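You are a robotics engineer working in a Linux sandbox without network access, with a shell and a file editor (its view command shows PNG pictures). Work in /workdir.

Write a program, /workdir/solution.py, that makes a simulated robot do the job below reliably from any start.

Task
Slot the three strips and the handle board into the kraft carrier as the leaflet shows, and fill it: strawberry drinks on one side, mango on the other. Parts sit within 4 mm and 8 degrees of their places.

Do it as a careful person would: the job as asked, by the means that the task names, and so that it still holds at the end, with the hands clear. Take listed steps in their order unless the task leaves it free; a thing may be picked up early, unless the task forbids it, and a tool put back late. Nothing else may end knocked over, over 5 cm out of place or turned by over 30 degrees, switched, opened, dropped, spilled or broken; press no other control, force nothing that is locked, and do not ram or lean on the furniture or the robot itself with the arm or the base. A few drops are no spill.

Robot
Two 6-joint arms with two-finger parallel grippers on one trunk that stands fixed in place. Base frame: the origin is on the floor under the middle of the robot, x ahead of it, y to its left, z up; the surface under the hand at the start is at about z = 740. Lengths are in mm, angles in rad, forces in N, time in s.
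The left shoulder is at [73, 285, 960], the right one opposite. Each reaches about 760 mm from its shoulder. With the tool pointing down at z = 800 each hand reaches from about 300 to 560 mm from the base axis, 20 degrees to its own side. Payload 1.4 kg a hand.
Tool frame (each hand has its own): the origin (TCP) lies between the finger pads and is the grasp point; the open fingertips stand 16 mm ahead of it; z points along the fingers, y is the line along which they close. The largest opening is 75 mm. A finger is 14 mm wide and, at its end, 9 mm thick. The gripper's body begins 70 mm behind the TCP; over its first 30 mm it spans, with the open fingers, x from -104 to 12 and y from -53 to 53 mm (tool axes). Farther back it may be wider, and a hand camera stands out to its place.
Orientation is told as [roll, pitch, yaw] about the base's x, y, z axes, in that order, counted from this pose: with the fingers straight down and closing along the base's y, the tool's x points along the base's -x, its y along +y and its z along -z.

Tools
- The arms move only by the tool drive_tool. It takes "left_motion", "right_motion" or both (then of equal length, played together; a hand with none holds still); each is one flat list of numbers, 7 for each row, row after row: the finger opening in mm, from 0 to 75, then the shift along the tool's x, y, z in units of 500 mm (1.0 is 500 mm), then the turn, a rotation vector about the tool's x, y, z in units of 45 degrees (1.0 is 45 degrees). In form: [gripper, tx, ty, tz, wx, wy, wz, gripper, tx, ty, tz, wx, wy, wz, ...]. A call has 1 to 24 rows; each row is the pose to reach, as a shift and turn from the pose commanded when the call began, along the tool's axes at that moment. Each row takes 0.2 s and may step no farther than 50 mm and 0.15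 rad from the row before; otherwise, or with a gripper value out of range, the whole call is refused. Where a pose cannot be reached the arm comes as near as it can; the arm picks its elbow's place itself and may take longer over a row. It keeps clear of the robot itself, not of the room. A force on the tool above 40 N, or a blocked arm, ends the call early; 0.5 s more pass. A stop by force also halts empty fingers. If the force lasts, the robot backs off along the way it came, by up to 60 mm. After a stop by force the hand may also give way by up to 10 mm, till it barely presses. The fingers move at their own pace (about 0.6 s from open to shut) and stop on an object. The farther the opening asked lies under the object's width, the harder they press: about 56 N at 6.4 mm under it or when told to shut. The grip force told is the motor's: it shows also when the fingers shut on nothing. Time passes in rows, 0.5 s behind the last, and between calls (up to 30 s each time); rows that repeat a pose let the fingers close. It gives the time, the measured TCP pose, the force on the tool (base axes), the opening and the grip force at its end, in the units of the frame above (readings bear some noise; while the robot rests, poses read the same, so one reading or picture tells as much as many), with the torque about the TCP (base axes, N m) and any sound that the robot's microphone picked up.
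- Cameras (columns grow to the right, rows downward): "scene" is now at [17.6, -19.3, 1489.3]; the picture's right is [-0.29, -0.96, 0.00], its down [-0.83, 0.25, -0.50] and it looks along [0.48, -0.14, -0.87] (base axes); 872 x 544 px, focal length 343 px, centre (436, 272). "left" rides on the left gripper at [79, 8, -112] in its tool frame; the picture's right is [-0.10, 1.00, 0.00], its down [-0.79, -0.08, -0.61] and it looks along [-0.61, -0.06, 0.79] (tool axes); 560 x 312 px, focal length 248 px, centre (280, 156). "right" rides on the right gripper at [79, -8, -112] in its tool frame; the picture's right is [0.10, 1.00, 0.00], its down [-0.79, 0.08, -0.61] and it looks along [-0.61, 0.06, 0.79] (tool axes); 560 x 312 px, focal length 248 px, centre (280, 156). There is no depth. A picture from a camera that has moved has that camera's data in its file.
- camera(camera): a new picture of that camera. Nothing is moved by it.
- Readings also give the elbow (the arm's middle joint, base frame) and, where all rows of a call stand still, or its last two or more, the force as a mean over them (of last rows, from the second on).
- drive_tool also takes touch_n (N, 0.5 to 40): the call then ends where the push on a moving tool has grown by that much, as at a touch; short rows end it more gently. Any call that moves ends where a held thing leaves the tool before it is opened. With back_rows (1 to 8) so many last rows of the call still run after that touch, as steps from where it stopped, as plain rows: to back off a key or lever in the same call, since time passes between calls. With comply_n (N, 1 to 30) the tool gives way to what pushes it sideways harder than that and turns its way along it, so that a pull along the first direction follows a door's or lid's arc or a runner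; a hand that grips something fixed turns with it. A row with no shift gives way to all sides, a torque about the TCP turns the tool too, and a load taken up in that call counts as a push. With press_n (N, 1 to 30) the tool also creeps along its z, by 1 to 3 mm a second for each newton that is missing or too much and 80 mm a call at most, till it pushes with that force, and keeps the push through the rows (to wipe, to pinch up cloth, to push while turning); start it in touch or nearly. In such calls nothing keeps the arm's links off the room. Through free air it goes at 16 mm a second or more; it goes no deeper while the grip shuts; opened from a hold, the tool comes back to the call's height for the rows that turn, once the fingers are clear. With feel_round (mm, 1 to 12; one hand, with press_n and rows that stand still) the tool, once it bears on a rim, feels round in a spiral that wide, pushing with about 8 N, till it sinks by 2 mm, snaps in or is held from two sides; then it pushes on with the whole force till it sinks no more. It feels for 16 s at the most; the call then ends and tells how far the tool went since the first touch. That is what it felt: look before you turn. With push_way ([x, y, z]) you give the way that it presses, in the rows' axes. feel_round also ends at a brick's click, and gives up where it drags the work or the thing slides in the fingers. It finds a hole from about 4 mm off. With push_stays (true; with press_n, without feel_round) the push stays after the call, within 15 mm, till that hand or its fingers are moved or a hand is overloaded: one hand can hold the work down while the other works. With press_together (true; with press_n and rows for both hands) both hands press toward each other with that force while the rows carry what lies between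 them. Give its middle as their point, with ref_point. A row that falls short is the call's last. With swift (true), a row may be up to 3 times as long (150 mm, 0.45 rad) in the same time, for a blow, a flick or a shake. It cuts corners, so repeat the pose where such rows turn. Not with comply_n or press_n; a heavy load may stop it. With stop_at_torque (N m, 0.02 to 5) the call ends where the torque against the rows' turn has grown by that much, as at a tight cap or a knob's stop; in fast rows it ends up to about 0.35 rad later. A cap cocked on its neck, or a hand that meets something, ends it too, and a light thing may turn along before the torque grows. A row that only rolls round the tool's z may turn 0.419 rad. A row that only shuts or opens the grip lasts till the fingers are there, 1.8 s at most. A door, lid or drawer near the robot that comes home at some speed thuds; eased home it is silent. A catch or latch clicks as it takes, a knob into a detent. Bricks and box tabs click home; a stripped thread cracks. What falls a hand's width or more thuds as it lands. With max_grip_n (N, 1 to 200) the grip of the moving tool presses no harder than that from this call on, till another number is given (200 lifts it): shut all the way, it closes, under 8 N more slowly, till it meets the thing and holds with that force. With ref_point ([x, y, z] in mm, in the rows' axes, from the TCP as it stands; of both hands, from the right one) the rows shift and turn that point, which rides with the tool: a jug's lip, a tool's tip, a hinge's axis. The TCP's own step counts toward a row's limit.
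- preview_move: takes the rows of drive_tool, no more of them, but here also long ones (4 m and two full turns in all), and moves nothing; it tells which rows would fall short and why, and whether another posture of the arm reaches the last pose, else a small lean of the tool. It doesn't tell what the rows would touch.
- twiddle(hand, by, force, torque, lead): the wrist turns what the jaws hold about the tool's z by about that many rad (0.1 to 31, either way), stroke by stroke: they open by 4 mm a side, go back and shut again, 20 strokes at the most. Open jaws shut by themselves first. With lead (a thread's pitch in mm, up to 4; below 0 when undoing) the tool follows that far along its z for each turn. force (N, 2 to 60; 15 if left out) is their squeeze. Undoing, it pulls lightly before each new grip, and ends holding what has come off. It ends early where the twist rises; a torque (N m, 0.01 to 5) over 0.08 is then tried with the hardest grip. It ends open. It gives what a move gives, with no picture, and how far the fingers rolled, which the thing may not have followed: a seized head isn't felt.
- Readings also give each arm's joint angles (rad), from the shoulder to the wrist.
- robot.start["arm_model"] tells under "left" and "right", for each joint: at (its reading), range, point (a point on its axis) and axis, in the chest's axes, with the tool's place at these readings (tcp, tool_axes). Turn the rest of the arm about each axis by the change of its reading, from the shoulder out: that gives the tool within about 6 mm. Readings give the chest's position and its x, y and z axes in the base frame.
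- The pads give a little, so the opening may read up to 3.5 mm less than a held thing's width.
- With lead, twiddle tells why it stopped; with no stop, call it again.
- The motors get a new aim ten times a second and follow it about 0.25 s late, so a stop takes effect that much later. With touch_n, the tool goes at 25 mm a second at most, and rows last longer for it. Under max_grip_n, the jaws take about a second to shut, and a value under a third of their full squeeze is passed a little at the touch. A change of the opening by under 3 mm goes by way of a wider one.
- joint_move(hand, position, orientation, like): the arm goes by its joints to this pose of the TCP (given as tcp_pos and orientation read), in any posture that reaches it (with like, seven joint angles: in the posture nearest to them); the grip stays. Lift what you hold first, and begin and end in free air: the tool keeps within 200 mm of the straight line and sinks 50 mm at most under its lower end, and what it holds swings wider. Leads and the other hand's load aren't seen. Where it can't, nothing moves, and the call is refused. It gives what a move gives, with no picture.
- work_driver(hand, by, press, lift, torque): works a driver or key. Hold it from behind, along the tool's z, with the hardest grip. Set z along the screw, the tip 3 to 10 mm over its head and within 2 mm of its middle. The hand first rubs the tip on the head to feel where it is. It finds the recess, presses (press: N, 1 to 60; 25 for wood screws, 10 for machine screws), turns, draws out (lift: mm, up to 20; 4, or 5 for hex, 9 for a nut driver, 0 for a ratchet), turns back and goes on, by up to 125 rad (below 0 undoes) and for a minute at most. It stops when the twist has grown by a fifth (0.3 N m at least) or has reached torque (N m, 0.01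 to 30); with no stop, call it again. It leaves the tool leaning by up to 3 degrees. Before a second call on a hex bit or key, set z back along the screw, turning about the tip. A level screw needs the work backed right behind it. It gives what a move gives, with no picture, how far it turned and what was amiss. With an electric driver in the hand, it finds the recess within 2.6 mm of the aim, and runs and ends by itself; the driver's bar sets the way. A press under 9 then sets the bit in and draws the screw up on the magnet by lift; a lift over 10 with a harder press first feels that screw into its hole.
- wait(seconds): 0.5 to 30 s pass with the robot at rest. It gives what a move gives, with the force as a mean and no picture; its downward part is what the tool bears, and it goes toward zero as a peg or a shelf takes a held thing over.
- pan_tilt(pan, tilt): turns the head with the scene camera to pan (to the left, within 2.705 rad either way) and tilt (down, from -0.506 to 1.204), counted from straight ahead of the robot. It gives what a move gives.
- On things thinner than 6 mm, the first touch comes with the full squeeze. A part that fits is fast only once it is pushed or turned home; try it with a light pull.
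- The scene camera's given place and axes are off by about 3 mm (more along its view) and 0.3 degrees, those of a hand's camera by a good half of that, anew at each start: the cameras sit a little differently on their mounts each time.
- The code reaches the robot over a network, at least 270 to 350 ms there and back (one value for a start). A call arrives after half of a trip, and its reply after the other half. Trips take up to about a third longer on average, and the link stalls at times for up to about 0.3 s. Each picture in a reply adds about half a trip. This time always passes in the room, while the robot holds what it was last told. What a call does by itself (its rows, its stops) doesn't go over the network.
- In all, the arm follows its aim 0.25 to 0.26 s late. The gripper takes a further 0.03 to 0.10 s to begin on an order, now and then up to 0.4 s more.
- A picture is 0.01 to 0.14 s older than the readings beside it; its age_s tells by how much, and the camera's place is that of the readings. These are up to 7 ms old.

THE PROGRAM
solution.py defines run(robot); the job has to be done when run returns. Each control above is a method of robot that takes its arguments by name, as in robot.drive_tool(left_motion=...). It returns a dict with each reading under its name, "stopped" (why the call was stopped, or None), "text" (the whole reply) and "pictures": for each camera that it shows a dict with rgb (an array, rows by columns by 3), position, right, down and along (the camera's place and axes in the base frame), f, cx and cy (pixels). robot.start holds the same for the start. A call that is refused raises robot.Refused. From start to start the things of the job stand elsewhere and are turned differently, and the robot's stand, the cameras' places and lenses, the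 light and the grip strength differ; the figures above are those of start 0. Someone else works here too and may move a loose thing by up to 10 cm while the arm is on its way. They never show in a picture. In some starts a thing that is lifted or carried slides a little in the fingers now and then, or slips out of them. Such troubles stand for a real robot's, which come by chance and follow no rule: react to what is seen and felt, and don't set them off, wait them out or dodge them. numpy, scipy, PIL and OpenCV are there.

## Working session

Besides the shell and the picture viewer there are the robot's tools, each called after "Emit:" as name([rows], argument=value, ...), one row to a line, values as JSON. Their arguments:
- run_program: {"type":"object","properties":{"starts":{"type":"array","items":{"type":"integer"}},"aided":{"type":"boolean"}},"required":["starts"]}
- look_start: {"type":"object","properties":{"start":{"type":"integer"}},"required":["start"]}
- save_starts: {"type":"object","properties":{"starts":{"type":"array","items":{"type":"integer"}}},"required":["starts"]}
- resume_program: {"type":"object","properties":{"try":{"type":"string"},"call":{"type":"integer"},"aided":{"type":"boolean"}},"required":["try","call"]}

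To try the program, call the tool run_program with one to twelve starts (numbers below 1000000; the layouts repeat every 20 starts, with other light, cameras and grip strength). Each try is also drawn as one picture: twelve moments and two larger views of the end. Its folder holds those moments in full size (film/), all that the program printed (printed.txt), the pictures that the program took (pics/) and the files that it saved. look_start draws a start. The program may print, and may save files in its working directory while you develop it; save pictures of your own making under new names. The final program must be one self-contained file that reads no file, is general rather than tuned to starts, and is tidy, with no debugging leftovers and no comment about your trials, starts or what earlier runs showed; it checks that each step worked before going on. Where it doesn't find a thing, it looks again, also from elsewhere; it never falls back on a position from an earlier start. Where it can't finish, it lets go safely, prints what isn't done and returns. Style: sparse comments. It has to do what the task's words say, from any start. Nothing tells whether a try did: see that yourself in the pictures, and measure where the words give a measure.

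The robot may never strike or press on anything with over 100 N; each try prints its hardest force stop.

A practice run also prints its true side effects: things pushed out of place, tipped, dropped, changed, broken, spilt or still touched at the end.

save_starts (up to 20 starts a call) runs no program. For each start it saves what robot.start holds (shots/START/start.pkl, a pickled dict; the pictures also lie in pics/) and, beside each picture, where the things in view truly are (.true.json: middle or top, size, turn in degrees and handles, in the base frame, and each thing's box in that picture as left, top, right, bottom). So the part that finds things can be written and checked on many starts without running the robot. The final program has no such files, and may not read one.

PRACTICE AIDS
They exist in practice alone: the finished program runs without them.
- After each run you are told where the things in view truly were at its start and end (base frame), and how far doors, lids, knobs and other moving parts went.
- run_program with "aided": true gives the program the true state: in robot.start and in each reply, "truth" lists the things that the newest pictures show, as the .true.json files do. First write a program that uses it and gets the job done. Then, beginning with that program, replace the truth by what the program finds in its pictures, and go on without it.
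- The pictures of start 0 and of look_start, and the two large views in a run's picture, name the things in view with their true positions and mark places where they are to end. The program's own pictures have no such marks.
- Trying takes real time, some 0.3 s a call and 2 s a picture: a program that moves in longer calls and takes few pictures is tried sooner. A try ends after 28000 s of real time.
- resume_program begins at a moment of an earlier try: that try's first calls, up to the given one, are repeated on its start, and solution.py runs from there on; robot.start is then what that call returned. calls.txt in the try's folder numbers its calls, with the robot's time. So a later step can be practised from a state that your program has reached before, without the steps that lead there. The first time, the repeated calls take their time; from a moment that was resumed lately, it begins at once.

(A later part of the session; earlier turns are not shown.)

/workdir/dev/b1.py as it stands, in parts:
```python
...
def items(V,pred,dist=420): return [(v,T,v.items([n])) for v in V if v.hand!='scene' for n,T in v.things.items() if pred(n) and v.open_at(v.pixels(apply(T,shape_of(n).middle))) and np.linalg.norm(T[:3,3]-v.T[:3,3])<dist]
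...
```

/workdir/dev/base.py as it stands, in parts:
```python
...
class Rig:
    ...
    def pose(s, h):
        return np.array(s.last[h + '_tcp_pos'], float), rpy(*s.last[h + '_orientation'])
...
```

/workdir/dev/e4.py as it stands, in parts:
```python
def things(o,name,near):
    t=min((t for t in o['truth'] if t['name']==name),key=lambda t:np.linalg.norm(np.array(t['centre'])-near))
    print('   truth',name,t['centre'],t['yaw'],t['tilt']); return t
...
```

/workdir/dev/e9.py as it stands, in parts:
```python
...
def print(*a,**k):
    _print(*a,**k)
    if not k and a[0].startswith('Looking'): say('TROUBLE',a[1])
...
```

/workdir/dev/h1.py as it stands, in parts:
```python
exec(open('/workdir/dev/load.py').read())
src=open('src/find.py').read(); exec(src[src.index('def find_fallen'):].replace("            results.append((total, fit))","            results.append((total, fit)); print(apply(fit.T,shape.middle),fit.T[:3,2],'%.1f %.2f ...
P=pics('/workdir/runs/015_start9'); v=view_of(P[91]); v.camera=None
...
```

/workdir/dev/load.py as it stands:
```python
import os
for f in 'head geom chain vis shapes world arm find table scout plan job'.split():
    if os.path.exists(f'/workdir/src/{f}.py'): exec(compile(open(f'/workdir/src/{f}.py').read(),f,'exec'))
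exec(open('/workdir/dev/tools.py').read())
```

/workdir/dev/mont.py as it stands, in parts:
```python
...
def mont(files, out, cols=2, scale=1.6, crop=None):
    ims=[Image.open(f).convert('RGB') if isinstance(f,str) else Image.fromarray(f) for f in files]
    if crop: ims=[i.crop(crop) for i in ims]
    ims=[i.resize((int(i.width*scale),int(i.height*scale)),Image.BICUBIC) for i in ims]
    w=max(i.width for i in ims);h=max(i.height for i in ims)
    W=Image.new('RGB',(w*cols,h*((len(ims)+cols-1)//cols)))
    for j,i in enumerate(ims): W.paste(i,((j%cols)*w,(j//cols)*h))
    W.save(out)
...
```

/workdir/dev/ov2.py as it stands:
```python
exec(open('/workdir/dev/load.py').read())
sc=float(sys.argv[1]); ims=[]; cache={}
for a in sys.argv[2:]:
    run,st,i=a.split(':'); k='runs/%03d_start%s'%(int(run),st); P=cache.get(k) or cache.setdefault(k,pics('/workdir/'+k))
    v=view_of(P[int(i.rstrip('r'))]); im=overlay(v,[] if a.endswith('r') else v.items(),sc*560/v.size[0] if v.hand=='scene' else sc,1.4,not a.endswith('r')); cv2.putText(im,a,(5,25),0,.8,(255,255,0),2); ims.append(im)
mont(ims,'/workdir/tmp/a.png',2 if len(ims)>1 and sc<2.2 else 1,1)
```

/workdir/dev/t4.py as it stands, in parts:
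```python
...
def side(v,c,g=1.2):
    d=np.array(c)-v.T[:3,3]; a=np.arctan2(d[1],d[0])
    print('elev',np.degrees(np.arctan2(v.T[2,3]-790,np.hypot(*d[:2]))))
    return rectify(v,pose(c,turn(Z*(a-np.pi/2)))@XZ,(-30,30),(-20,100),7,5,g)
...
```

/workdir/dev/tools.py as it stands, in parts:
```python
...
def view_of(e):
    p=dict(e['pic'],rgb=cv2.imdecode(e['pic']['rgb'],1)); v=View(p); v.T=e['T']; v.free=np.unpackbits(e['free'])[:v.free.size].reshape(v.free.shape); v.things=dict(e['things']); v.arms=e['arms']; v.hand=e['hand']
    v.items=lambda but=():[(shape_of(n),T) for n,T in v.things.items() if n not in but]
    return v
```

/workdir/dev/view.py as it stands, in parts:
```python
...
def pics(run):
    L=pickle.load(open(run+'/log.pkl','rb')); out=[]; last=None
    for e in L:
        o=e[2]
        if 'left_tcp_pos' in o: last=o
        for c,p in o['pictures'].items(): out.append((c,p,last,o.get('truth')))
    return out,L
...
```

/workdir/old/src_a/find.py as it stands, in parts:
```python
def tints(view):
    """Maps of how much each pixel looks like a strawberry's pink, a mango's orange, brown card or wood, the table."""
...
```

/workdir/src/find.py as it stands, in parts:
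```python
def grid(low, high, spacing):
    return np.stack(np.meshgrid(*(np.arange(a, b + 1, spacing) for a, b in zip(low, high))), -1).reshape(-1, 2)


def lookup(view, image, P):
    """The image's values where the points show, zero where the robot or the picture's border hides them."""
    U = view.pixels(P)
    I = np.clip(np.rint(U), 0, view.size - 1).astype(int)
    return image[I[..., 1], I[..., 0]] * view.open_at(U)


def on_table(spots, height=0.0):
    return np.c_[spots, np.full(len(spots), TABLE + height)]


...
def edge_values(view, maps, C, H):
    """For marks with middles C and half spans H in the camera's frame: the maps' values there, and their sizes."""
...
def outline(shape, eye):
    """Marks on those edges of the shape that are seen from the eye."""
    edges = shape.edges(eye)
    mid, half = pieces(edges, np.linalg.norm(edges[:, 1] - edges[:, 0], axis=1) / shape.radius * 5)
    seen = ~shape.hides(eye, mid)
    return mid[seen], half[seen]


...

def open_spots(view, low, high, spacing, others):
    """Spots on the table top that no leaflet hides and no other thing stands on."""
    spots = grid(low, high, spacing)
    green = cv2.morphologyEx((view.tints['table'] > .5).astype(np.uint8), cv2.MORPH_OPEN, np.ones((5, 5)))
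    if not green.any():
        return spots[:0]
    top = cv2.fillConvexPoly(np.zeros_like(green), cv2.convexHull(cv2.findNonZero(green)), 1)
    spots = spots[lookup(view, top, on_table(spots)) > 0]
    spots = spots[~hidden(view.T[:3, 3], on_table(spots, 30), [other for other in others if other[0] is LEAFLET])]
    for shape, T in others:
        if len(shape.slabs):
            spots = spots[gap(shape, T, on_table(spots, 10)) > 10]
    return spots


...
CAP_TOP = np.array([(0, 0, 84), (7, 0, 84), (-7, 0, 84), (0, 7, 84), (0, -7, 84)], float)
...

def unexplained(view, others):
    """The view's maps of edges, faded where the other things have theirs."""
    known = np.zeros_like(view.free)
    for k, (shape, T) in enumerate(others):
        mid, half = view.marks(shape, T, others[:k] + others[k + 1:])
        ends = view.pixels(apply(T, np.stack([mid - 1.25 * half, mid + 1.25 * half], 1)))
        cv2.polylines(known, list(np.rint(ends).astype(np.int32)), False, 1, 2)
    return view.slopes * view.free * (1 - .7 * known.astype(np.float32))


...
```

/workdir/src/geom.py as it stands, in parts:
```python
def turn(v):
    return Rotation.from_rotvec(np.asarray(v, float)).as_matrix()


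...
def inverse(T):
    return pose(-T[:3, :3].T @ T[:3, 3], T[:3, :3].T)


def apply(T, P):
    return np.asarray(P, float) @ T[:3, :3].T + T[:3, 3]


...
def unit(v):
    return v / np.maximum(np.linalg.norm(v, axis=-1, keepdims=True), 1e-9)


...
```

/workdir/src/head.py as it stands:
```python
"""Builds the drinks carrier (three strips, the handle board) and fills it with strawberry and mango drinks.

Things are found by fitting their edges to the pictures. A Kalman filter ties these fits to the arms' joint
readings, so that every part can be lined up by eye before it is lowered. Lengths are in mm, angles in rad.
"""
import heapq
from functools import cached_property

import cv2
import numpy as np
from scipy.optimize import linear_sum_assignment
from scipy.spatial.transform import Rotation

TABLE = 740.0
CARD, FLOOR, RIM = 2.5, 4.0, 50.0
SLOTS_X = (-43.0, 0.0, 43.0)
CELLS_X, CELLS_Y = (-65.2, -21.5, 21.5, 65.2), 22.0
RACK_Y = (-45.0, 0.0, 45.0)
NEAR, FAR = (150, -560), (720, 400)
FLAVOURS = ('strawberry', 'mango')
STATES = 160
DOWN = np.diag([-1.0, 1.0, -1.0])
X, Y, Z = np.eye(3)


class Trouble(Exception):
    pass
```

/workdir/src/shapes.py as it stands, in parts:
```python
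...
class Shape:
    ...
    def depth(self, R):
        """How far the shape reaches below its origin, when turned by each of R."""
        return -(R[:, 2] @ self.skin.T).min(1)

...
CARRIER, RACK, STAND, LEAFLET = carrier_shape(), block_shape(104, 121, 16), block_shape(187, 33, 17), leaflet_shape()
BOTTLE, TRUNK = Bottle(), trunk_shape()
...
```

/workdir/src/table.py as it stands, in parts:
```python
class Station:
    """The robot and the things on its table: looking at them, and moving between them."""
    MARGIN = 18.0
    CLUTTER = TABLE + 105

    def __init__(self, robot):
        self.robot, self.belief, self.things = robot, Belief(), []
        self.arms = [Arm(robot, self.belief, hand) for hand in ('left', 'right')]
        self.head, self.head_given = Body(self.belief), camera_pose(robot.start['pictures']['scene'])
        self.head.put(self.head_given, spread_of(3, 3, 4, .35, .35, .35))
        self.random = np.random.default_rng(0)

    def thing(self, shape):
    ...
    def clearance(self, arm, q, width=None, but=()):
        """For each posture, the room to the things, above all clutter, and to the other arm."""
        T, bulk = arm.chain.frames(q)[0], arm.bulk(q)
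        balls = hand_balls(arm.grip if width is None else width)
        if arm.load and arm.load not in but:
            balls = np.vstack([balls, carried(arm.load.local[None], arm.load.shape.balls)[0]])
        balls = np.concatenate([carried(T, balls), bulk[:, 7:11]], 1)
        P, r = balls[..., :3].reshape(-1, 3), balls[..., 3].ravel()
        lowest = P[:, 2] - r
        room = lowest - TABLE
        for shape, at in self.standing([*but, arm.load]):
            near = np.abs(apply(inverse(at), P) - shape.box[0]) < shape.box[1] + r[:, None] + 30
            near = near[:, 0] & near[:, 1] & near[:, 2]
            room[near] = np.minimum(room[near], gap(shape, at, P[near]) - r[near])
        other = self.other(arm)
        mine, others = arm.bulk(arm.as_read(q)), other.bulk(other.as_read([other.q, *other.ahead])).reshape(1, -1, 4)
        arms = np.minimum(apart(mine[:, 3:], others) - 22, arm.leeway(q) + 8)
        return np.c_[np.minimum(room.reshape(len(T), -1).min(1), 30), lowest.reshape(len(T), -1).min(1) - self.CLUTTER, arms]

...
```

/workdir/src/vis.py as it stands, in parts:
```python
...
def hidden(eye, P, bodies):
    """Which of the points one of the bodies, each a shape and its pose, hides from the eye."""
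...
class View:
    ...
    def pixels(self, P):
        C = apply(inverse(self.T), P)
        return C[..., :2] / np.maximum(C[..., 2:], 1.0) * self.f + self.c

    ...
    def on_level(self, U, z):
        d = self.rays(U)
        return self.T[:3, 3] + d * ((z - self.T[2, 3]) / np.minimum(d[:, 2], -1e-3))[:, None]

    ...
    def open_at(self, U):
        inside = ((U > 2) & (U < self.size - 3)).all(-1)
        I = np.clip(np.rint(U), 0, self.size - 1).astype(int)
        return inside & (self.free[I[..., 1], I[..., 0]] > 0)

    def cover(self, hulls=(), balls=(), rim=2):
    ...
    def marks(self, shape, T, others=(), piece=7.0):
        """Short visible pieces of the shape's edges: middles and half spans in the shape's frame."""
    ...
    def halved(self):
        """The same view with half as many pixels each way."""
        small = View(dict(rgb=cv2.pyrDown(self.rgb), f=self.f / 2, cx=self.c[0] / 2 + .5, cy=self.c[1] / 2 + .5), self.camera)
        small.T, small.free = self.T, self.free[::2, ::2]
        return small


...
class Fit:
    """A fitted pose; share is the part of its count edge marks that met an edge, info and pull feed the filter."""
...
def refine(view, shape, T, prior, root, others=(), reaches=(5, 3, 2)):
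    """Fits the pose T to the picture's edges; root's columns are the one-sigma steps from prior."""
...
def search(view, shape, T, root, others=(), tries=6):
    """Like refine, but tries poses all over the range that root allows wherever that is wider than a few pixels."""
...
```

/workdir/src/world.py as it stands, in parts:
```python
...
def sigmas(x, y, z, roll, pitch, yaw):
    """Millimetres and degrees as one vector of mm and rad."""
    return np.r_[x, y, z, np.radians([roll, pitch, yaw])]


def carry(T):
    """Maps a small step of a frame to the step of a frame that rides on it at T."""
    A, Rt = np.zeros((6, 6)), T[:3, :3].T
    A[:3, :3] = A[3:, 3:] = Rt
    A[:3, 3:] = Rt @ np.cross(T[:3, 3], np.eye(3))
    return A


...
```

```bash
cd /workdir; sed -n '/look 75 /,/look 81 /p' runs/023_start25/trace.txt | grep -v '^     [sm][0-9] ok' | cut -c1-150 | head -60; grep -h 'jaws .* 0 -> 2' runs/02[23]_*/trace.txt | awk '{print $NF}' | sort -n | tr '\n' ' '; echo; grep -n 'def cap_grip' -A6 old/src_d/*.py | head -20; python dev/ov2.py 1.6 23:25:76 23:25:77 23:25:78 23:25:79
```

```text
 look 75 right call 234
  slide right [ 434.1 -296.7  829.2] err [-1.   0.3 -0.4] 0.4° F [1.3, 0.1, -0.1] w 41.7
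  jaws right 0 -> 23.5
  slide right [ 433.5 -297.   903.3] err [-0.6 -0.6 -0.3] 0.4° F [0.3, -0.3, -1.9] w 0.0
TROUBLE a part slipped out of the fingers
   !! 238 stopped in row 1 (right hand): the held thing left the tool; the commanded pose is now the measured one []
  jaws left 14.0 -> 14.0
  jaws right 0.0 -> 0.0
  jaws right 36.8 -> 37.0
  slide right [ 432.7 -297.4  972.6] err [-1.9  0.  -6.3] 0.8° F [-0.8, 0.6, -1.3] w 37.0
 travel left [235. 410. 985.] yaw 23 tilt 6 miss 1.6
 travel right [ 235. -410.  985.] yaw -23 tilt 6 miss 6.1
 look 76 scene call 244
     carrier ok 0.78/246 [0.21 -0.87 0.05 | 0.0 -0.0 0.1]
     rack ok 0.83/43 [0.26 -0.51 -0.19 | -0.0 -0.0 0.1]
     stand ok 0.86/36 [-2.00 0.13 0.03 | -0.0 0.0 -0.1]
 travel right [ 329.8 -470.9  887.3] yaw -17 tilt 38 miss 1.8
 look 77 right call 246
     locate FAIL 0.85/71 [0.00 0.00 0.00 | 0.0 0.0 0.0]
CHECKPOINT 246 time None cpu 188
==== PICK s1 right [ 440.4 -313.3  757.7]
 travel right [ 441.1 -400.6  822.5] yaw -89 tilt -34 miss 2.7
 look 78 right call 248
     locate ok 0.75/134 [0.33 0.30 -0.19 | -0.1 0.3 0.0]
  slide right [ 439.6 -401.   785. ] err [0.4 0.2 6.6] 0.4° F [-1.3, 0.4, 2.6] w 42.0
  slide right [ 439.6 -401.   785. ] err [ 0.2 -0.   6.1] 0.3° F [-4.3, 1.5, 6.1] w 41.7
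  slide right [ 439.6 -401.   785. ] err [ 0.6 -0.1  6.3] 0.3° F [-3.4, 0.1, 7.6] w 41.7
  slide right [ 439.6 -401.   785. ] err [ 0.6 -0.6  5.5] 0.4° F [-5.0, 1.5, 10.3] w 41.7
 look 79 right call 253
  slide right [ 439.8 -401.1  768.7] err [ 0.5  0.9 22.2] 0.8° F [-8.1, 4.2, 16.1] w 42.0
  slide right [ 439.8 -401.1  768.7] err [ 3.1 -1.7  7.2] 1.2° F [-6.2, 3.8, 7.5] w 41.5
  slide right [ 439.8 -401.1  768.7] err [ 3.4 -2.1  6.1] 1.3° F [-6.3, 0.9, 13.2] w 41.6
  slide right [ 439.8 -401.1  768.7] err [ 3.2 -2.1  6.2] 1.1° F [-5.2, 2.5, 12.1] w 41.2
TROUBLE the hand does not get to a part
  jaws left 14.0 -> 14.0
  jaws right 41.8 -> 41.2
  slide right [ 443.  -403.2  844.9] err [ -3.5   1.4 -41.2] 2.9° F [-0.6, 0.0, -1.0] w 42.1
 travel right [ 235. -410.  985.] yaw -23 tilt 6 miss 50.9
 look 80 scene call 263
     carrier ok 0.79/243 [-3.29 0.32 0.01 | 0.0 0.1 -0.1]
     rack ok 0.86/39 [-2.11 0.13 -0.06 | -0.0 0.0 0.1]
     stand ok 0.86/31 [-1.77 0.29 0.01 | 0.0 0.0 0.1]
 travel right [ 447.5 -177.8  912.4] yaw 48 tilt 13 miss 3.5
 look 81 right call 265
22.7 22.8 22.8 22.8 22.8 22.8 22.9 22.9 22.9 22.9 22.9 22.9 22.9 22.9 23.0 23.0 23.0 23.1 23.1 23.1 23.1 23.1 23.2 23.2 23.2 23.2 23.2 23.3 23.3 23.3 23.3 23.3 23.3 23.3 23.3 23.4 23.4 23.4 23.4 23.5 23.5 23.5 23.6 23.6 23.6 23.6 23.7 23.7 23.7 23.7 23.8 23.9 24.0 24.4 25.0 
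old/src_d/job.py:10:def cap_grip(tilt):
old/src_d/job.py-11-    """The hand's pose on a bottle's cap, with the fingertips just clear of its shoulder."""
old/src_d/job.py-12-    overlap = max((7.2 - 7 * abs(np.sin(tilt))) / np.cos(tilt), 3)
old/src_d/job.py-13-    return hand_pose((0, 0, 81.7), 0, tilt) @ pose((1, 0, overlap - 14.5))
old/src_d/job.py-14-
old/src_d/job.py-15-
old/src_d/job.py-16-def worth(room, free):
--
old/src_d/job.py:204:    def cap_grips(self, T, rise, width, but):
old/src_d/job.py-205-        """For each hand and tilt, how good the best heading is for holding a bottle at T, and that grip."""
old/src_d/job.py-206-        worths, best = [], []
old/src_d/job.py-207-        for arm in self.arms:
old/src_d/job.py-208-            bearing = np.arctan2(*(T[:3, 3] - arm.chain.points[0])[1::-1]) - yaw_of(T)
old/src_d/job.py-209-            grips = np.array([[pose(R=turn(Z * (bearing + a))) @ cap_grip(tilt) for a in SWINGS] for tilt in TILTS])
old/src_d/job.py-210-            poses = T @ grips.reshape(-1, 4, 4)
```

View /workdir/tmp/a.png

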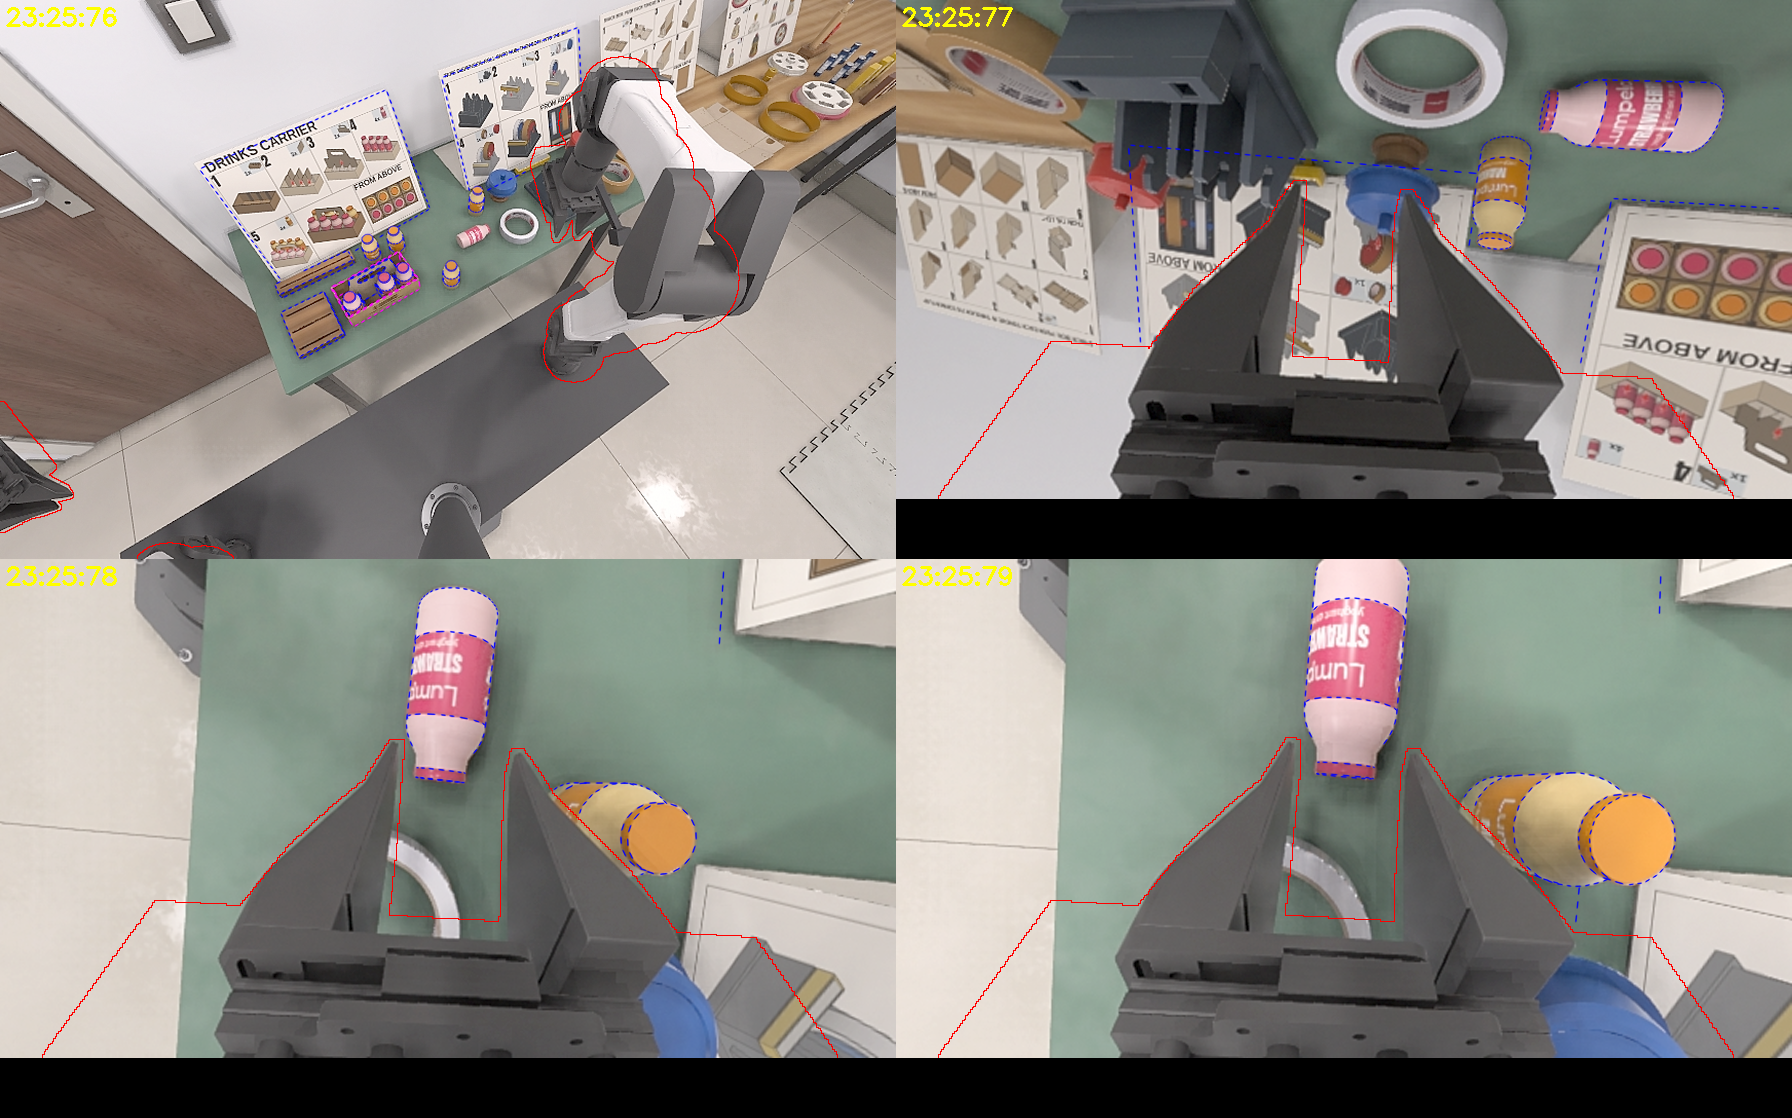

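```bash
cd /workdir; cat > dev/f1.py <<'E'
import glob,re,numpy as np,sys
rows=[]
for f in sorted(glob.glob('/workdir/runs/0[12]*/trace.txt')):
    if int(f.split('/')[-2][:3])<15 or '023_start25' in f: continue
    phase=None; prev=''
    for l in open(f):
        if l.startswith('==== PICK'): phase='pick'; k=0
        elif l.startswith('==== INSERT'): phase='ins'
        elif l.startswith('  jaws') and phase=='pick': phase='lift'
        elif l.startswith('  slide') and phase=='pick':
            m=re.search(r'err \[(.*?)\] (\S+)° F \[(.*?)\]',l); e=np.array(m[1].split(),float); F=np.array(m[3].split(','),float)
            rows.append((np.linalg.norm(e),float(m[2]),np.linalg.norm(F),F[2],prev.startswith('  slide'),e[2]))
        prev=l
r=np.array(rows); print(len(r))
for k in (0,1):
    s=r[r[:,4]==k]; print(k,len(s)); print(np.percentile(s[:,[0,1,2,3,5]],[50,90,99,99.9,100],axis=0).round(1))
E
python dev/f1.py; cat dev/p1.py | head -40; cat dev/p4.py; cat dev/ck.py
```

```text
719
0 407
[[ 1.6  0.3  1.3  0.7  0.4]
 [ 3.9  0.5  2.3  1.4  2.6]
 [50.3  1.1  4.5  1.9 50.1]
 [55.5  1.3  5.8  2.7 55.4]
 [56.   1.4  6.1  3.2 55.9]]
1 312
[[ 1.8  0.3  1.6 -0.1 -0.4]
 [ 3.1  0.5  3.2  0.7  1.2]
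 [ 5.4  0.9  4.9  1.2  3.2]
 [ 6.8  1.1  5.6  1.3  4.7]
 [ 6.9  1.1  5.8  1.3  5. ]]
exec(open('dev/load.py').read())
class R: pass
def layout(s):
    r=R(); r.start=pickle.load(open(f'shots/{s}/start.pkl','rb')); j=Job(r)
    txt=open('tmp/all.txt').read().split('===== ')[s+1].split('\n')[1:]; n={}
    for l in txt:
        if '[' not in l: continue
        nm=l[:l.index('[')].strip(); c=eval(l[l.index('['):l.index(']')+1]); yaw=np.radians(float(l.split()[-2])); k=n[nm]=n.get(nm,-1)+1
        if nm=='kraft drinks carrier': j.carrier.put(flat(*c[:2],yaw),ON_TABLE)
        if nm=='cross strip':
            j.strips[k].put(flat(*c[:2],yaw,744),ON_TABLE)
            if k==1: j.rack.put(flat(*c[:2],yaw),ON_TABLE)
        if nm=='handle board': j.board.put(flat(*c[:2],yaw,744),ON_TABLE); j.stand.put(flat(*c[:2],yaw),ON_TABLE); j.leaflets[0].put(flat(c[0]+38,c[1]-130,yaw),ON_TABLE); j.leaflets[1].put(flat(c[0]+35,c[1]-680,yaw),ON_TABLE)
        if nm=='leaflet': j.leaflets[0].put(flat(c[0]-96.5,c[1],yaw),ON_TABLE); j.leaflets[1].put(flat(c[0]-105,c[1]-580,-np.pi/2),ON_TABLE)
        if nm.endswith('drink'): j.bottles[nm.split()[0]][k].put(flat(*c[:2],0),ON_TABLE)
    for a in j.arms: a.read=a.solve(a.rest)[0][0]
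    return j
def desc(a,T): return '%s y%.0f t%.0f r%.2f'%(a.hand[0],np.degrees(np.arctan2(-T[0,1],T[1,1])),-np.degrees(np.arcsin(T[2,0])),a.solve(T)[1][0])
if __name__=='__main__':
  for s in range(20):
    j=layout(s); out=[]; t0=time.time()
    for c,seats in [(j.strips[k],[pose((x,0,FLOOR),turn(Z*a)) for a in (np.pi/2,-np.pi/2)]) for k,x in enumerate(SLOTS_X)]+[(j.board,[pose(Z*FLOOR,turn(Z*a)) for a in (0,np.pi)])]:
        try:
            a,G,seat=j.plan_card(c,seats); out.append(desc(a,c.T@G)+'>'+desc(a,j.carrier.T@seat@G)[2:]+(' a%.0f'%G[0,3] if c is j.board else '')); c.put(seat,ON_TABLE,j.carrier)
        except Trouble as e: out.append('NONE')
    print(s,' | '.join(out),'%.1f'%(time.time()-t0))
exec(open('dev/p1.py').read().split("if __name__")[0])
for s in map(int,sys.argv[1:]) if sys.argv[1:] else range(20):
    j=layout(s); out=[]; t0=time.time()
    for _ in j.parts:
        plan=next(filter(None,j.choices()),None)
        if not plan: out.append('NONE'); break
        p,a,G=plan
        p.put(inverse(G),ON_TABLE,a); a.load=p; seat=j.plan_seat(a)
        if seat is None: out.append(a.hand[0]+'RELAY'); seat=j.cell if p.shape is BOTTLE else j.seats(p)[0]
        else:
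            T=j.aim(p,seat,0); out.append('%s%.0f/%.0f'%(a.hand[0],-np.degrees(np.arcsin(T[2,0])),j.clearance(a,a.solve(T)[0],34 if p.shape is BOTTLE else 12,[p] if p.shape is BOTTLE else [p,j.carrier,*j.strips])[0,0]))
        a.load=None; p.put(seat,ON_TABLE,j.carrier)
    print(s,' '.join(out),'%.0fs'%(time.time()-t0))
exec(open('/workdir/dev/load.py').read())
class R: pass
def restore(path):
    class U(pickle.Unpickler):
        def persistent_load(s,k): return globals()[k]
        def find_class(s,m,n): return globals()[n] if n in ('Job','Arm','Body','Belief','Chain') else super().find_class(m,n)
    job,st=U(open(path,'rb')).load(); r=R(); r.start=st
    for b in job.things: b.shape=globals()[b.shape]
    for x in (job,*job.arms): x.robot=r
    return job
def desc(T): return '%s y%.0f t%.0f'%(T[:3,3].round(),np.degrees(np.arctan2(-T[0,1],T[1,1])),-np.degrees(np.arcsin(T[2,0])))
```

```bash
cd /workdir; grep -n -B4 -A4 -E '^  slide .*err \[ *[-0-9.]+ +[-0-9.]+ +[45][0-9]\.' runs/0{15,16,17,18,19,20,21,22,23}*/trace.txt | cut -c1-190 | head -50
```

```text
runs/020_start10/trace.txt-941-     part9 ok 0.71/43 [-0.11 0.13 -0.10 | -0.0 0.0 0.0]
runs/020_start10/trace.txt-942-     part10 ok 0.75/79 [0.03 0.03 -0.00 | -0.0 -0.0 0.0]
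runs/020_start10/trace.txt-943-     part11 ok 0.70/43 [0.03 -0.03 -0.04 | -0.0 -0.0 -0.0]
runs/020_start10/trace.txt-944-   !! 346 None ["right hand out of reach, approached as far as the arm can: row 1 (row 1: the arm would meet the robot's body; short by 17.0 mm and 0.017 rad)"
runs/020_start10/trace.txt:945:  slide right [ 252.7 -232.7  830.3] err [-2.2 -3.5 46.9] 0.5° F [0.4, 0.2, 0.1] w 42.0
runs/020_start10/trace.txt-946-  jaws right 0 -> 0.0
runs/020_start10/trace.txt-947-TROUBLE the fingers missed a part
runs/020_start10/trace.txt-948-  jaws right 12.0 -> 11.6
runs/020_start10/trace.txt-949-  slide right [ 250.2 -236.1  945.8] err [-2.  -0.2 -4.1] 0.5° F [0.9, -0.7, -0.1] w 11.6
--
runs/020_start12/trace.txt-654-     part8 ok 0.87/53 [0.02 -0.05 -0.04 | -0.0 -0.0 -0.0]
runs/020_start12/trace.txt-655-     part9 ok 0.86/77 [0.04 0.03 -0.12 | -0.0 0.0 0.0]
runs/020_start12/trace.txt-656-     part10 ok 0.89/62 [0.04 -0.04 -0.07 | -0.0 -0.0 -0.0]
runs/020_start12/trace.txt-657-   !! 230 None ["right hand out of reach, approached as far as the arm can: row 1 (row 1: the arm would meet the robot's body; short by 14.0 mm and 0.017 rad)"
runs/020_start12/trace.txt:658:  slide right [ 245.9 -353.6  830. ] err [ 1.8  2.6 55.9] 1.1° F [0.1, 0.4, 0.2] w 42.0
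runs/020_start12/trace.txt-659-  jaws right 0 -> 0.2
runs/020_start12/trace.txt-660-TROUBLE the fingers missed a part
runs/020_start12/trace.txt-661-  jaws right 12.2 -> 11.8
runs/020_start12/trace.txt-662-  slide right [ 247.  -350.5  955.1] err [-2.1  0.2 -2.5] 0.1° F [0.2, 0.4, -0.8] w 11.8
--
runs/020_start12/trace.txt-690-     part8 ok 0.87/53 [0.02 -0.03 -0.01 | -0.0 -0.0 -0.0]
runs/020_start12/trace.txt-691-     part9 ok 0.86/77 [0.01 0.07 -0.11 | -0.0 0.0 0.0]
runs/020_start12/trace.txt-692-     part10 ok 0.89/62 [0.02 0.01 -0.03 | 0.0 -0.0 -0.0]
runs/020_start12/trace.txt-693-   !! 240 None ["right hand out of reach, approached as far as the arm can: row 1 (row 1: the arm would meet the robot's body; short by 14.0 mm and 0.017 rad)"
runs/020_start12/trace.txt:694:  slide right [ 246.  -353.6  830.1] err [ 1.3  0.4 54.7] 0.4° F [0.7, -0.9, -0.4] w 42.0
runs/020_start12/trace.txt-695-  jaws right 0 -> 0.1
runs/020_start12/trace.txt-696-TROUBLE the fingers missed a part
runs/020_start12/trace.txt-697-  jaws right 12.1 -> 12.1
runs/020_start12/trace.txt-698-  slide right [ 247.  -353.5  954.6] err [-2.4  0.9 -2.4] 0.2° F [-0.2, 0.0, -1.0] w 12.1
--
runs/020_start12/trace.txt-799-     part8 ok 0.88/54 [0.01 -0.01 -0.02 | 0.0 0.0 -0.0]
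runs/020_start12/trace.txt-800-     part9 ok 0.85/77 [0.03 0.03 -0.10 | -0.0 0.0 0.0]
runs/020_start12/trace.txt-801-     part10 ok 0.89/63 [0.01 -0.02 -0.05 | -0.0 -0.0 0.0]
runs/020_start12/trace.txt-802-   !! 270 None ["right hand out of reach, approached as far as the arm can: row 1 (row 1: the arm would meet the robot's body; short by 15.0 mm and 0.017 rad)"
runs/020_start12/trace.txt:803:  slide right [ 246.2 -353.   830. ] err [-0.5 -2.8 54.4] 0.4° F [1.0, -1.1, 0.3] w 42.1
runs/020_start12/trace.txt-804-  jaws right 0 -> 0.2
runs/020_start12/trace.txt-805-TROUBLE the fingers missed a part
runs/020_start12/trace.txt-806-  jaws right 12.2 -> 12.1
runs/020_start12/trace.txt-807-  slide right [ 245.7 -355.7  954.4] err [-1.   0.9 -0.9] 0.3° F [-0.8, 0.8, -2.3] w 12.1
--
runs/020_start12/trace.txt-835-     part8 ok 0.89/53 [0.01 -0.03 0.00 | -0.0 -0.0 -0.0]
runs/020_start12/trace.txt-836-     part9 ok 0.86/77 [0.04 0.01 -0.06 | -0.0 0.0 -0.0]
runs/020_start12/trace.txt-837-     part10 ok 0.89/62 [0.02 -0.00 -0.01 | 0.0 0.0 -0.0]
runs/020_start12/trace.txt-838-   !! 280 None ["right hand out of reach, approached as far as the arm can: row 1 (row 1: the arm would meet the robot's body; short by 15.0 mm and 0.017 rad)"
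runs/020_start12/trace.txt:839:  slide right [ 246.2 -353.   830.1] err [ 0.5  0.9 54.4] 0.3° F [0.3, -1.3, 0.3] w 41.9
runs/020_start12/trace.txt-840-  jaws right 0 -> 0.0
runs/020_start12/trace.txt-841-TROUBLE the fingers missed a part
runs/020_start12/trace.txt-842-  jaws right 12.0 -> 12.1
runs/020_start12/trace.txt-843-  slide right [ 246.4 -352.4  954.4] err [-0.8 -0.1 -2.5] 0.2° F [-0.3, 0.0, -0.7] w 12.1
--grep: runs/018*/trace.txt: No such file or directory
grep: runs/021*/trace.txt: No such file or directory
```

```bash
cd /workdir; mkdir -p old/src_e && cp src/*.py old/src_e/ && python - <<'E'
import re
p='src/find.py'; s=open(p).read()
s=s[:s.index('def unexplained(')]
s=s.replace('''def open_spots(view, low, high, spacing, others):
    """Spots on the table top that no leaflet hides and no other thing stands on."""
    spots = grid(low, high, spacing)
    green = cv2.morphologyEx((view.tints['table'] > .5).astype(np.uint8), cv2.MORPH_OPEN, np.ones((5, 5)))
    if not green.any():
        return spots[:0]
    top = cv2.fillConvexPoly(np.zeros_like(green), cv2.convexHull(cv2.findNonZero(green)), 1)
    spots = spots[lookup(view, top, on_table(spots)) > 0]
''','''def table_top(view):
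    """The mask of the table top, with what stands on it."""
    green = cv2.morphologyEx((view.tints['table'] > .5).astype(np.uint8), cv2.MORPH_OPEN, np.ones((5, 5)))
    return cv2.fillConvexPoly(green, cv2.convexHull(cv2.findNonZero(green)), 1) if green.any() else green


def open_spots(view, low, high, spacing, others):
    """Spots on the table top that no leaflet hides and no other thing stands on."""
    spots = grid(low, high, spacing)
    spots = spots[lookup(view, table_top(view), on_table(spots)) > 0]
''')
s+='''def silhouettes(view, things):
    """The mask of the pixels that the things cover."""
    mask = np.zeros_like(view.free)
    for shape, T in things:
        if shape is not TRUNK and apply(inverse(view.T) @ T, shape.skin)[:, 2].min() > 15:
            cv2.fillConvexPoly(mask, cv2.convexHull(np.rint(view.pixels(apply(T, shape.skin))).astype(np.int32)), 1)
    return mask


class Clutter:
    """Where the table holds something other than the known things, by a picture from the head."""
    LOW, HIGH, PITCH = np.array([170, -700]), np.array([720, 450]), 5

    def __init__(self, view, things):
        spots = on_table(grid(self.LOW, self.HIGH, self.PITCH))
        foreign = table_top(view) * (view.tints['table'] < .15) * (1 - silhouettes(view, things)) | (1 - view.free)
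        cells = lookup(view, foreign, spots, 1) * ~hidden(view.T[:3, 3], spots, things[:1])
        cells = cells.reshape((self.HIGH - self.LOW)[::-1] // self.PITCH + 1).astype(np.uint8)
        cells = cv2.morphologyEx(cells, cv2.MORPH_OPEN, np.ones((3, 3)))
        self.distances = cv2.distanceTransform(1 - cells, cv2.DIST_L2, 5) * self.PITCH

    def gap(self, P):
        I = np.rint((np.clip(P[:, :2], self.LOW, self.HIGH) - self.LOW) / self.PITCH).astype(int)
        return np.hypot(self.distances[I[:, 1], I[:, 0]], np.maximum(P[:, 2] - CLUTTER, 0))


class Traces:
    """The edges and colours in a picture that could come from a missing part rather than from the other things."""

    def __init__(self, view, shape, tint, others):
        self.view, self.shape, self.others = view, shape, others
        known = np.zeros_like(view.free)
        for k, (other, T) in enumerate(others):
            mid, half = view.marks(other, T, others[:k] + others[k + 1:])
            ends = view.pixels(apply(T, np.stack([mid - 1.25 * half, mid + 1.25 * half], 1)))
            cv2.polylines(known, list(np.rint(ends).astype(np.int32)), False, 1, 2)
        self.edges = view.slopes * view.free * (1 - .7 * known.astype(np.float32))
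        alike = [other for other in others if other[0] is BOTTLE or shape is not BOTTLE]
        self.tinted = view.tints[tint] * view.free * (1 - .6 * silhouettes(view, alike))
        self.pale = (1 - view.tints[tint]) * (1 - view.tints['table'])
        self.marks = outline(shape, shape.middle + Y * 400)

    def guesses(self, count, random):
        """Random middles and turns, half of them flat on the table; each middle is on the ray of a tinted pixel."""
        view, shape, U = self.view, self.shape, np.argwhere(self.tinted > .25)[:, ::-1]
        P = view.on_level(U, TABLE + 20)
        inside = ((P[:, :2] > NEAR) & (P[:, :2] < FAR)).all(1)
        inside &= ~hidden(view.T[:3, 3], P, [other for other in self.others if other[0] in (LEAFLET, TRUNK)])
        if not inside.any():
            return np.zeros((0, 3)), np.zeros((0, 3, 3))
        weights = inside * self.tinted[U[:, 1], U[:, 0]].astype(float) ** 2
        U = random.choice(U, count, p=weights / weights.sum()) + random.normal(0, 1.2, (count, 2))
        propped = np.arange(count) % 2
        sometimes = lambda share, low, high: random.uniform(low, high, count) * (random.random(count) < share) * propped
        on_edge = random.integers(4, size=count) * np.pi / 2 + sometimes(.4, -.8, .8)
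        R = Rotation.from_euler('ZXZ', np.c_[random.uniform(0, 2 * np.pi, count), sometimes(.85, -1.5, 1.5), on_edge])
        R = R.as_matrix() @ turn(X * np.pi / 2)
        return view.on_level(U, TABLE + shape.depth(R) + R[:, 2] @ shape.middle + sometimes(.6, 0, 60)), R

    def facing(self, middles, R):
        """A bottle's frames turned with y toward the camera, and how squarely each shows its side."""
        if self.shape is not BOTTLE:
            return R, 1
        x = np.cross(unit(self.view.T[:3, 3] - middles), R[:, :, 2])
        return np.stack([unit(x), np.cross(R[:, :, 2], unit(x)), R[:, :, 2]], 2), np.linalg.norm(x, axis=1)

    def colour(self, middles, R):
        R = self.facing(middles, R)[0].transpose(0, 2, 1)
        mean = lambda image, P: lookup(self.view, image, middles[:, None] + (np.array(P) - self.shape.middle) @ R).mean(1)
        if self.shape is not BOTTLE:
            return mean(self.tinted, [(x, 0, z) for x in (-30, -12, 12, 30) for z in (9, 27, 44)])
        tinted = mean(self.tinted, [(0, 19, 25), (0, 19, 50), (-13, 13, 38), (13, 13, 38), (0, 11, 82)])
        return tinted * (.3 + mean(self.pale, [(-9, 16, 9), (9, 16, 9), (-7, 15, 64), (7, 15, 64)]))

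    def likeness(self, middles, R):
        """How well the picture agrees with the part in each of these poses."""
        view, (mid, half), (turned, side) = self.view, self.marks, self.facing(middles, R)
        turned = (turned.transpose(0, 2, 1) @ view.T[:3, :3]).astype(np.float32)
        C = apply(inverse(view.T), middles).astype(np.float32)[:, None] + (mid - self.shape.middle).astype(np.float32) @ turned
        values, sizes = edge_values(view, self.edges, C, half.astype(np.float32) @ turned)
        scale = np.linalg.norm(middles - view.T[:3, 3], axis=1) / self.shape.radius
        return (values * sizes).sum(1) * scale * side * (.2 + self.colour(middles, R))


def unrest(shape, others, middles, R):
    """By how many mm each pose cuts into the table or a thing, or is off the table with nothing to lean on."""
    balls = shape.balls[::1 if shape is BOTTLE else 2]
    P = (middles[:, None] + (balls[:, :3] - shape.middle) @ R.transpose(0, 2, 1)).reshape(-1, 3)
    room = np.full(len(P), 30.0)
    for other, T in others:
        near = (np.abs(apply(inverse(T), P) - other.box[0]) < other.box[1] + 30).all(1)
        room[near] = np.minimum(room[near], gap(other, T, P[near]))
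    room = room.reshape(len(middles), -1).min(1) - balls[0, 3]
    height = middles[:, 2] - R[:, 2] @ shape.middle - shape.depth(R) - TABLE
    slant = 30 * (np.abs(R[:, 2, 2]) if shape is BOTTLE else np.hypot(R[:, 0, 1], R[:, 1, 1]))
    return np.maximum(-height - 2, 0) + np.maximum(-room - 5, 0) + np.maximum(np.minimum(np.abs(height) + slant, room) - 4, 0)


def likely_poses(traces, random):
    """Poses of the missing part that suit all the pictures, each from another hill of the score."""
    shape, others, found = traces[0].shape, traces[0].others, []
    score = lambda p, R: sum(each.likeness(p, R) for each in traces) / len(traces) * np.exp(-.04 * unrest(shape, others, p, R))
    for each in [traces[0], traces[-1]] * 4:
        p, R = each.guesses(60000, random)
        if len(p):
            keep = np.argsort(-each.colour(p, R))[:9000]
            keep = keep[np.argsort(-score(p[keep], R[keep]))]
            keep = np.r_[keep[keep % 2 == 0][:20], keep[keep % 2 == 1][:40]]
            found += zip(p[keep], R[keep])
    if not found:
        return []
    p, R = map(np.array, zip(*found))
    for sigma in np.geomspace(3.5, .8, 7):
        steps = random.normal(0, sigma, (len(p), 30, 6)) * (np.arange(30) > 0)[:, None]
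        p = (p[:, None] + steps[..., :3]).reshape(-1, 3)
        R = (turn(steps[..., 3:].reshape(-1, 3) / shape.radius).reshape(-1, 30, 3, 3) @ R[:, None]).reshape(-1, 3, 3)
        values = score(p, R)
        best = values.reshape(-1, 30).argmax(1) + np.arange(0, len(p), 30)
        p, R, values = p[best], R[best], values[best]
    poses = []
    for _ in range(12):
        i = values.argmax()
        poses.append(pose(p[i] - R[i] @ shape.middle, R[i]))
        values[(np.linalg.norm(p - p[i], axis=1) < 12) & (R[:, :, 2] @ R[i, :, 2] > .92)] = -99
    return poses


def find_fallen(views, shape, tint, others, guesses, random):
    """A part in whatever pose suits all the views best; returns its fit to the last of them."""
    traces = [Traces(view if view is views[0] else view.halved(), shape, tint, others) for view in views]
    root, results = carry(pose(-shape.middle)) * sigmas(1.5, 1.5, 1.5, 2, 2, 2), [(-1e3, Fit(np.eye(4)))]
    for T in [*guesses, *likely_poses(traces, random)]:
        total = 0
        for view in views:
            fit = refine(view, shape, T, T, root, others, (3, 2))
            T, total = fit.T, total + fit.score * (fit.count > 0)
        middle = apply(T, CAP_TOP if shape is BOTTLE and T[2, 2] > .9 else [shape.middle])
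        if max(lookup(view, cv2.dilate(view.tints[tint], np.ones((5, 5))), middle).mean() for view in views) > .6:
            results.append((total - unrest(shape, others, apply(T, [shape.middle]), T[None, :3, :3])[0], fit))
    return max(results, key=lambda result: result[0])[1]
'''
s=s.replace('''def lookup(view, image, P):
    """The image's values where the points show, zero where the robot or the picture's border hides them."""
    U = view.pixels(P)
    I = np.clip(np.rint(U), 0, view.size - 1).astype(int)
    return image[I[..., 1], I[..., 0]] * view.open_at(U)
''','''def lookup(view, image, P, unseen=0):
    """The image's values where the points show; unseen where the robot or the picture's border hides them."""
    U = view.pixels(P)
    I = np.clip(np.rint(U), 0, view.size - 1).astype(int)
    return np.where(view.open_at(U), image[I[..., 1], I[..., 0]], unseen)
''')
s=s.replace("(1 - silhouettes(view, things)) | (1 - view.free)","(1 - silhouettes(view, things))")
open(p,'w').write(s)
p='src/head.py'; s=open(p).read(); s=s.replace("TABLE = 740.0\n","TABLE, CLUTTER = 740.0, 845.0\n"); open(p,'w').write(s)
p='src/table.py'; s=open(p).read()
s=s.replace("    CLUTTER = TABLE + 105\n","").replace("self.CLUTTER","CLUTTER")
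s=s.replace("        self.random = np.random.default_rng(0)\n","        self.random, self.clutter = np.random.default_rng(0), None\n")
s=s.replace("        room = lowest - TABLE\n","        room = np.minimum(lowest - TABLE, self.clutter.gap(P) - r) if self.clutter else lowest - TABLE\n")
open(p,'w').write(s)
p='src/job.py'; s=open(p).read(); s=s.replace("self.CLUTTER","CLUTTER"); open(p,'w').write(s)
E
cat > dev/h2.py <<'E'
exec(open('/workdir/dev/load.py').read())
ims=[]
for run,i in [a.split(':') for a in sys.argv[1:]]:
    P=pics(glob.glob('/workdir/runs/'+run)[0]); v=view_of(P[int(i)]); c=Clutter(v,[(TRUNK,np.eye(4))]+v.items())
    im=v.rgb.copy(); S=on_table(grid(c.LOW,c.HIGH,5)); U=np.rint(v.pixels(S[c.distances.ravel()==0])).astype(int); U=U[((U>=0)&(U<v.size)).all(1)]; im[U[:,1],U[:,0]]=(255,0,0); ims.append(im[60:420,120:760])
mont(ims,'/workdir/tmp/a.png',3,1)
E
python dev/h2.py 023_start21:0 023_start22:0 023_start23:0 023_start24:0 023_start25:0 023_start25:76 023_start26:0 022_start10:0 020_start8:0
```

```text
(no output)
```

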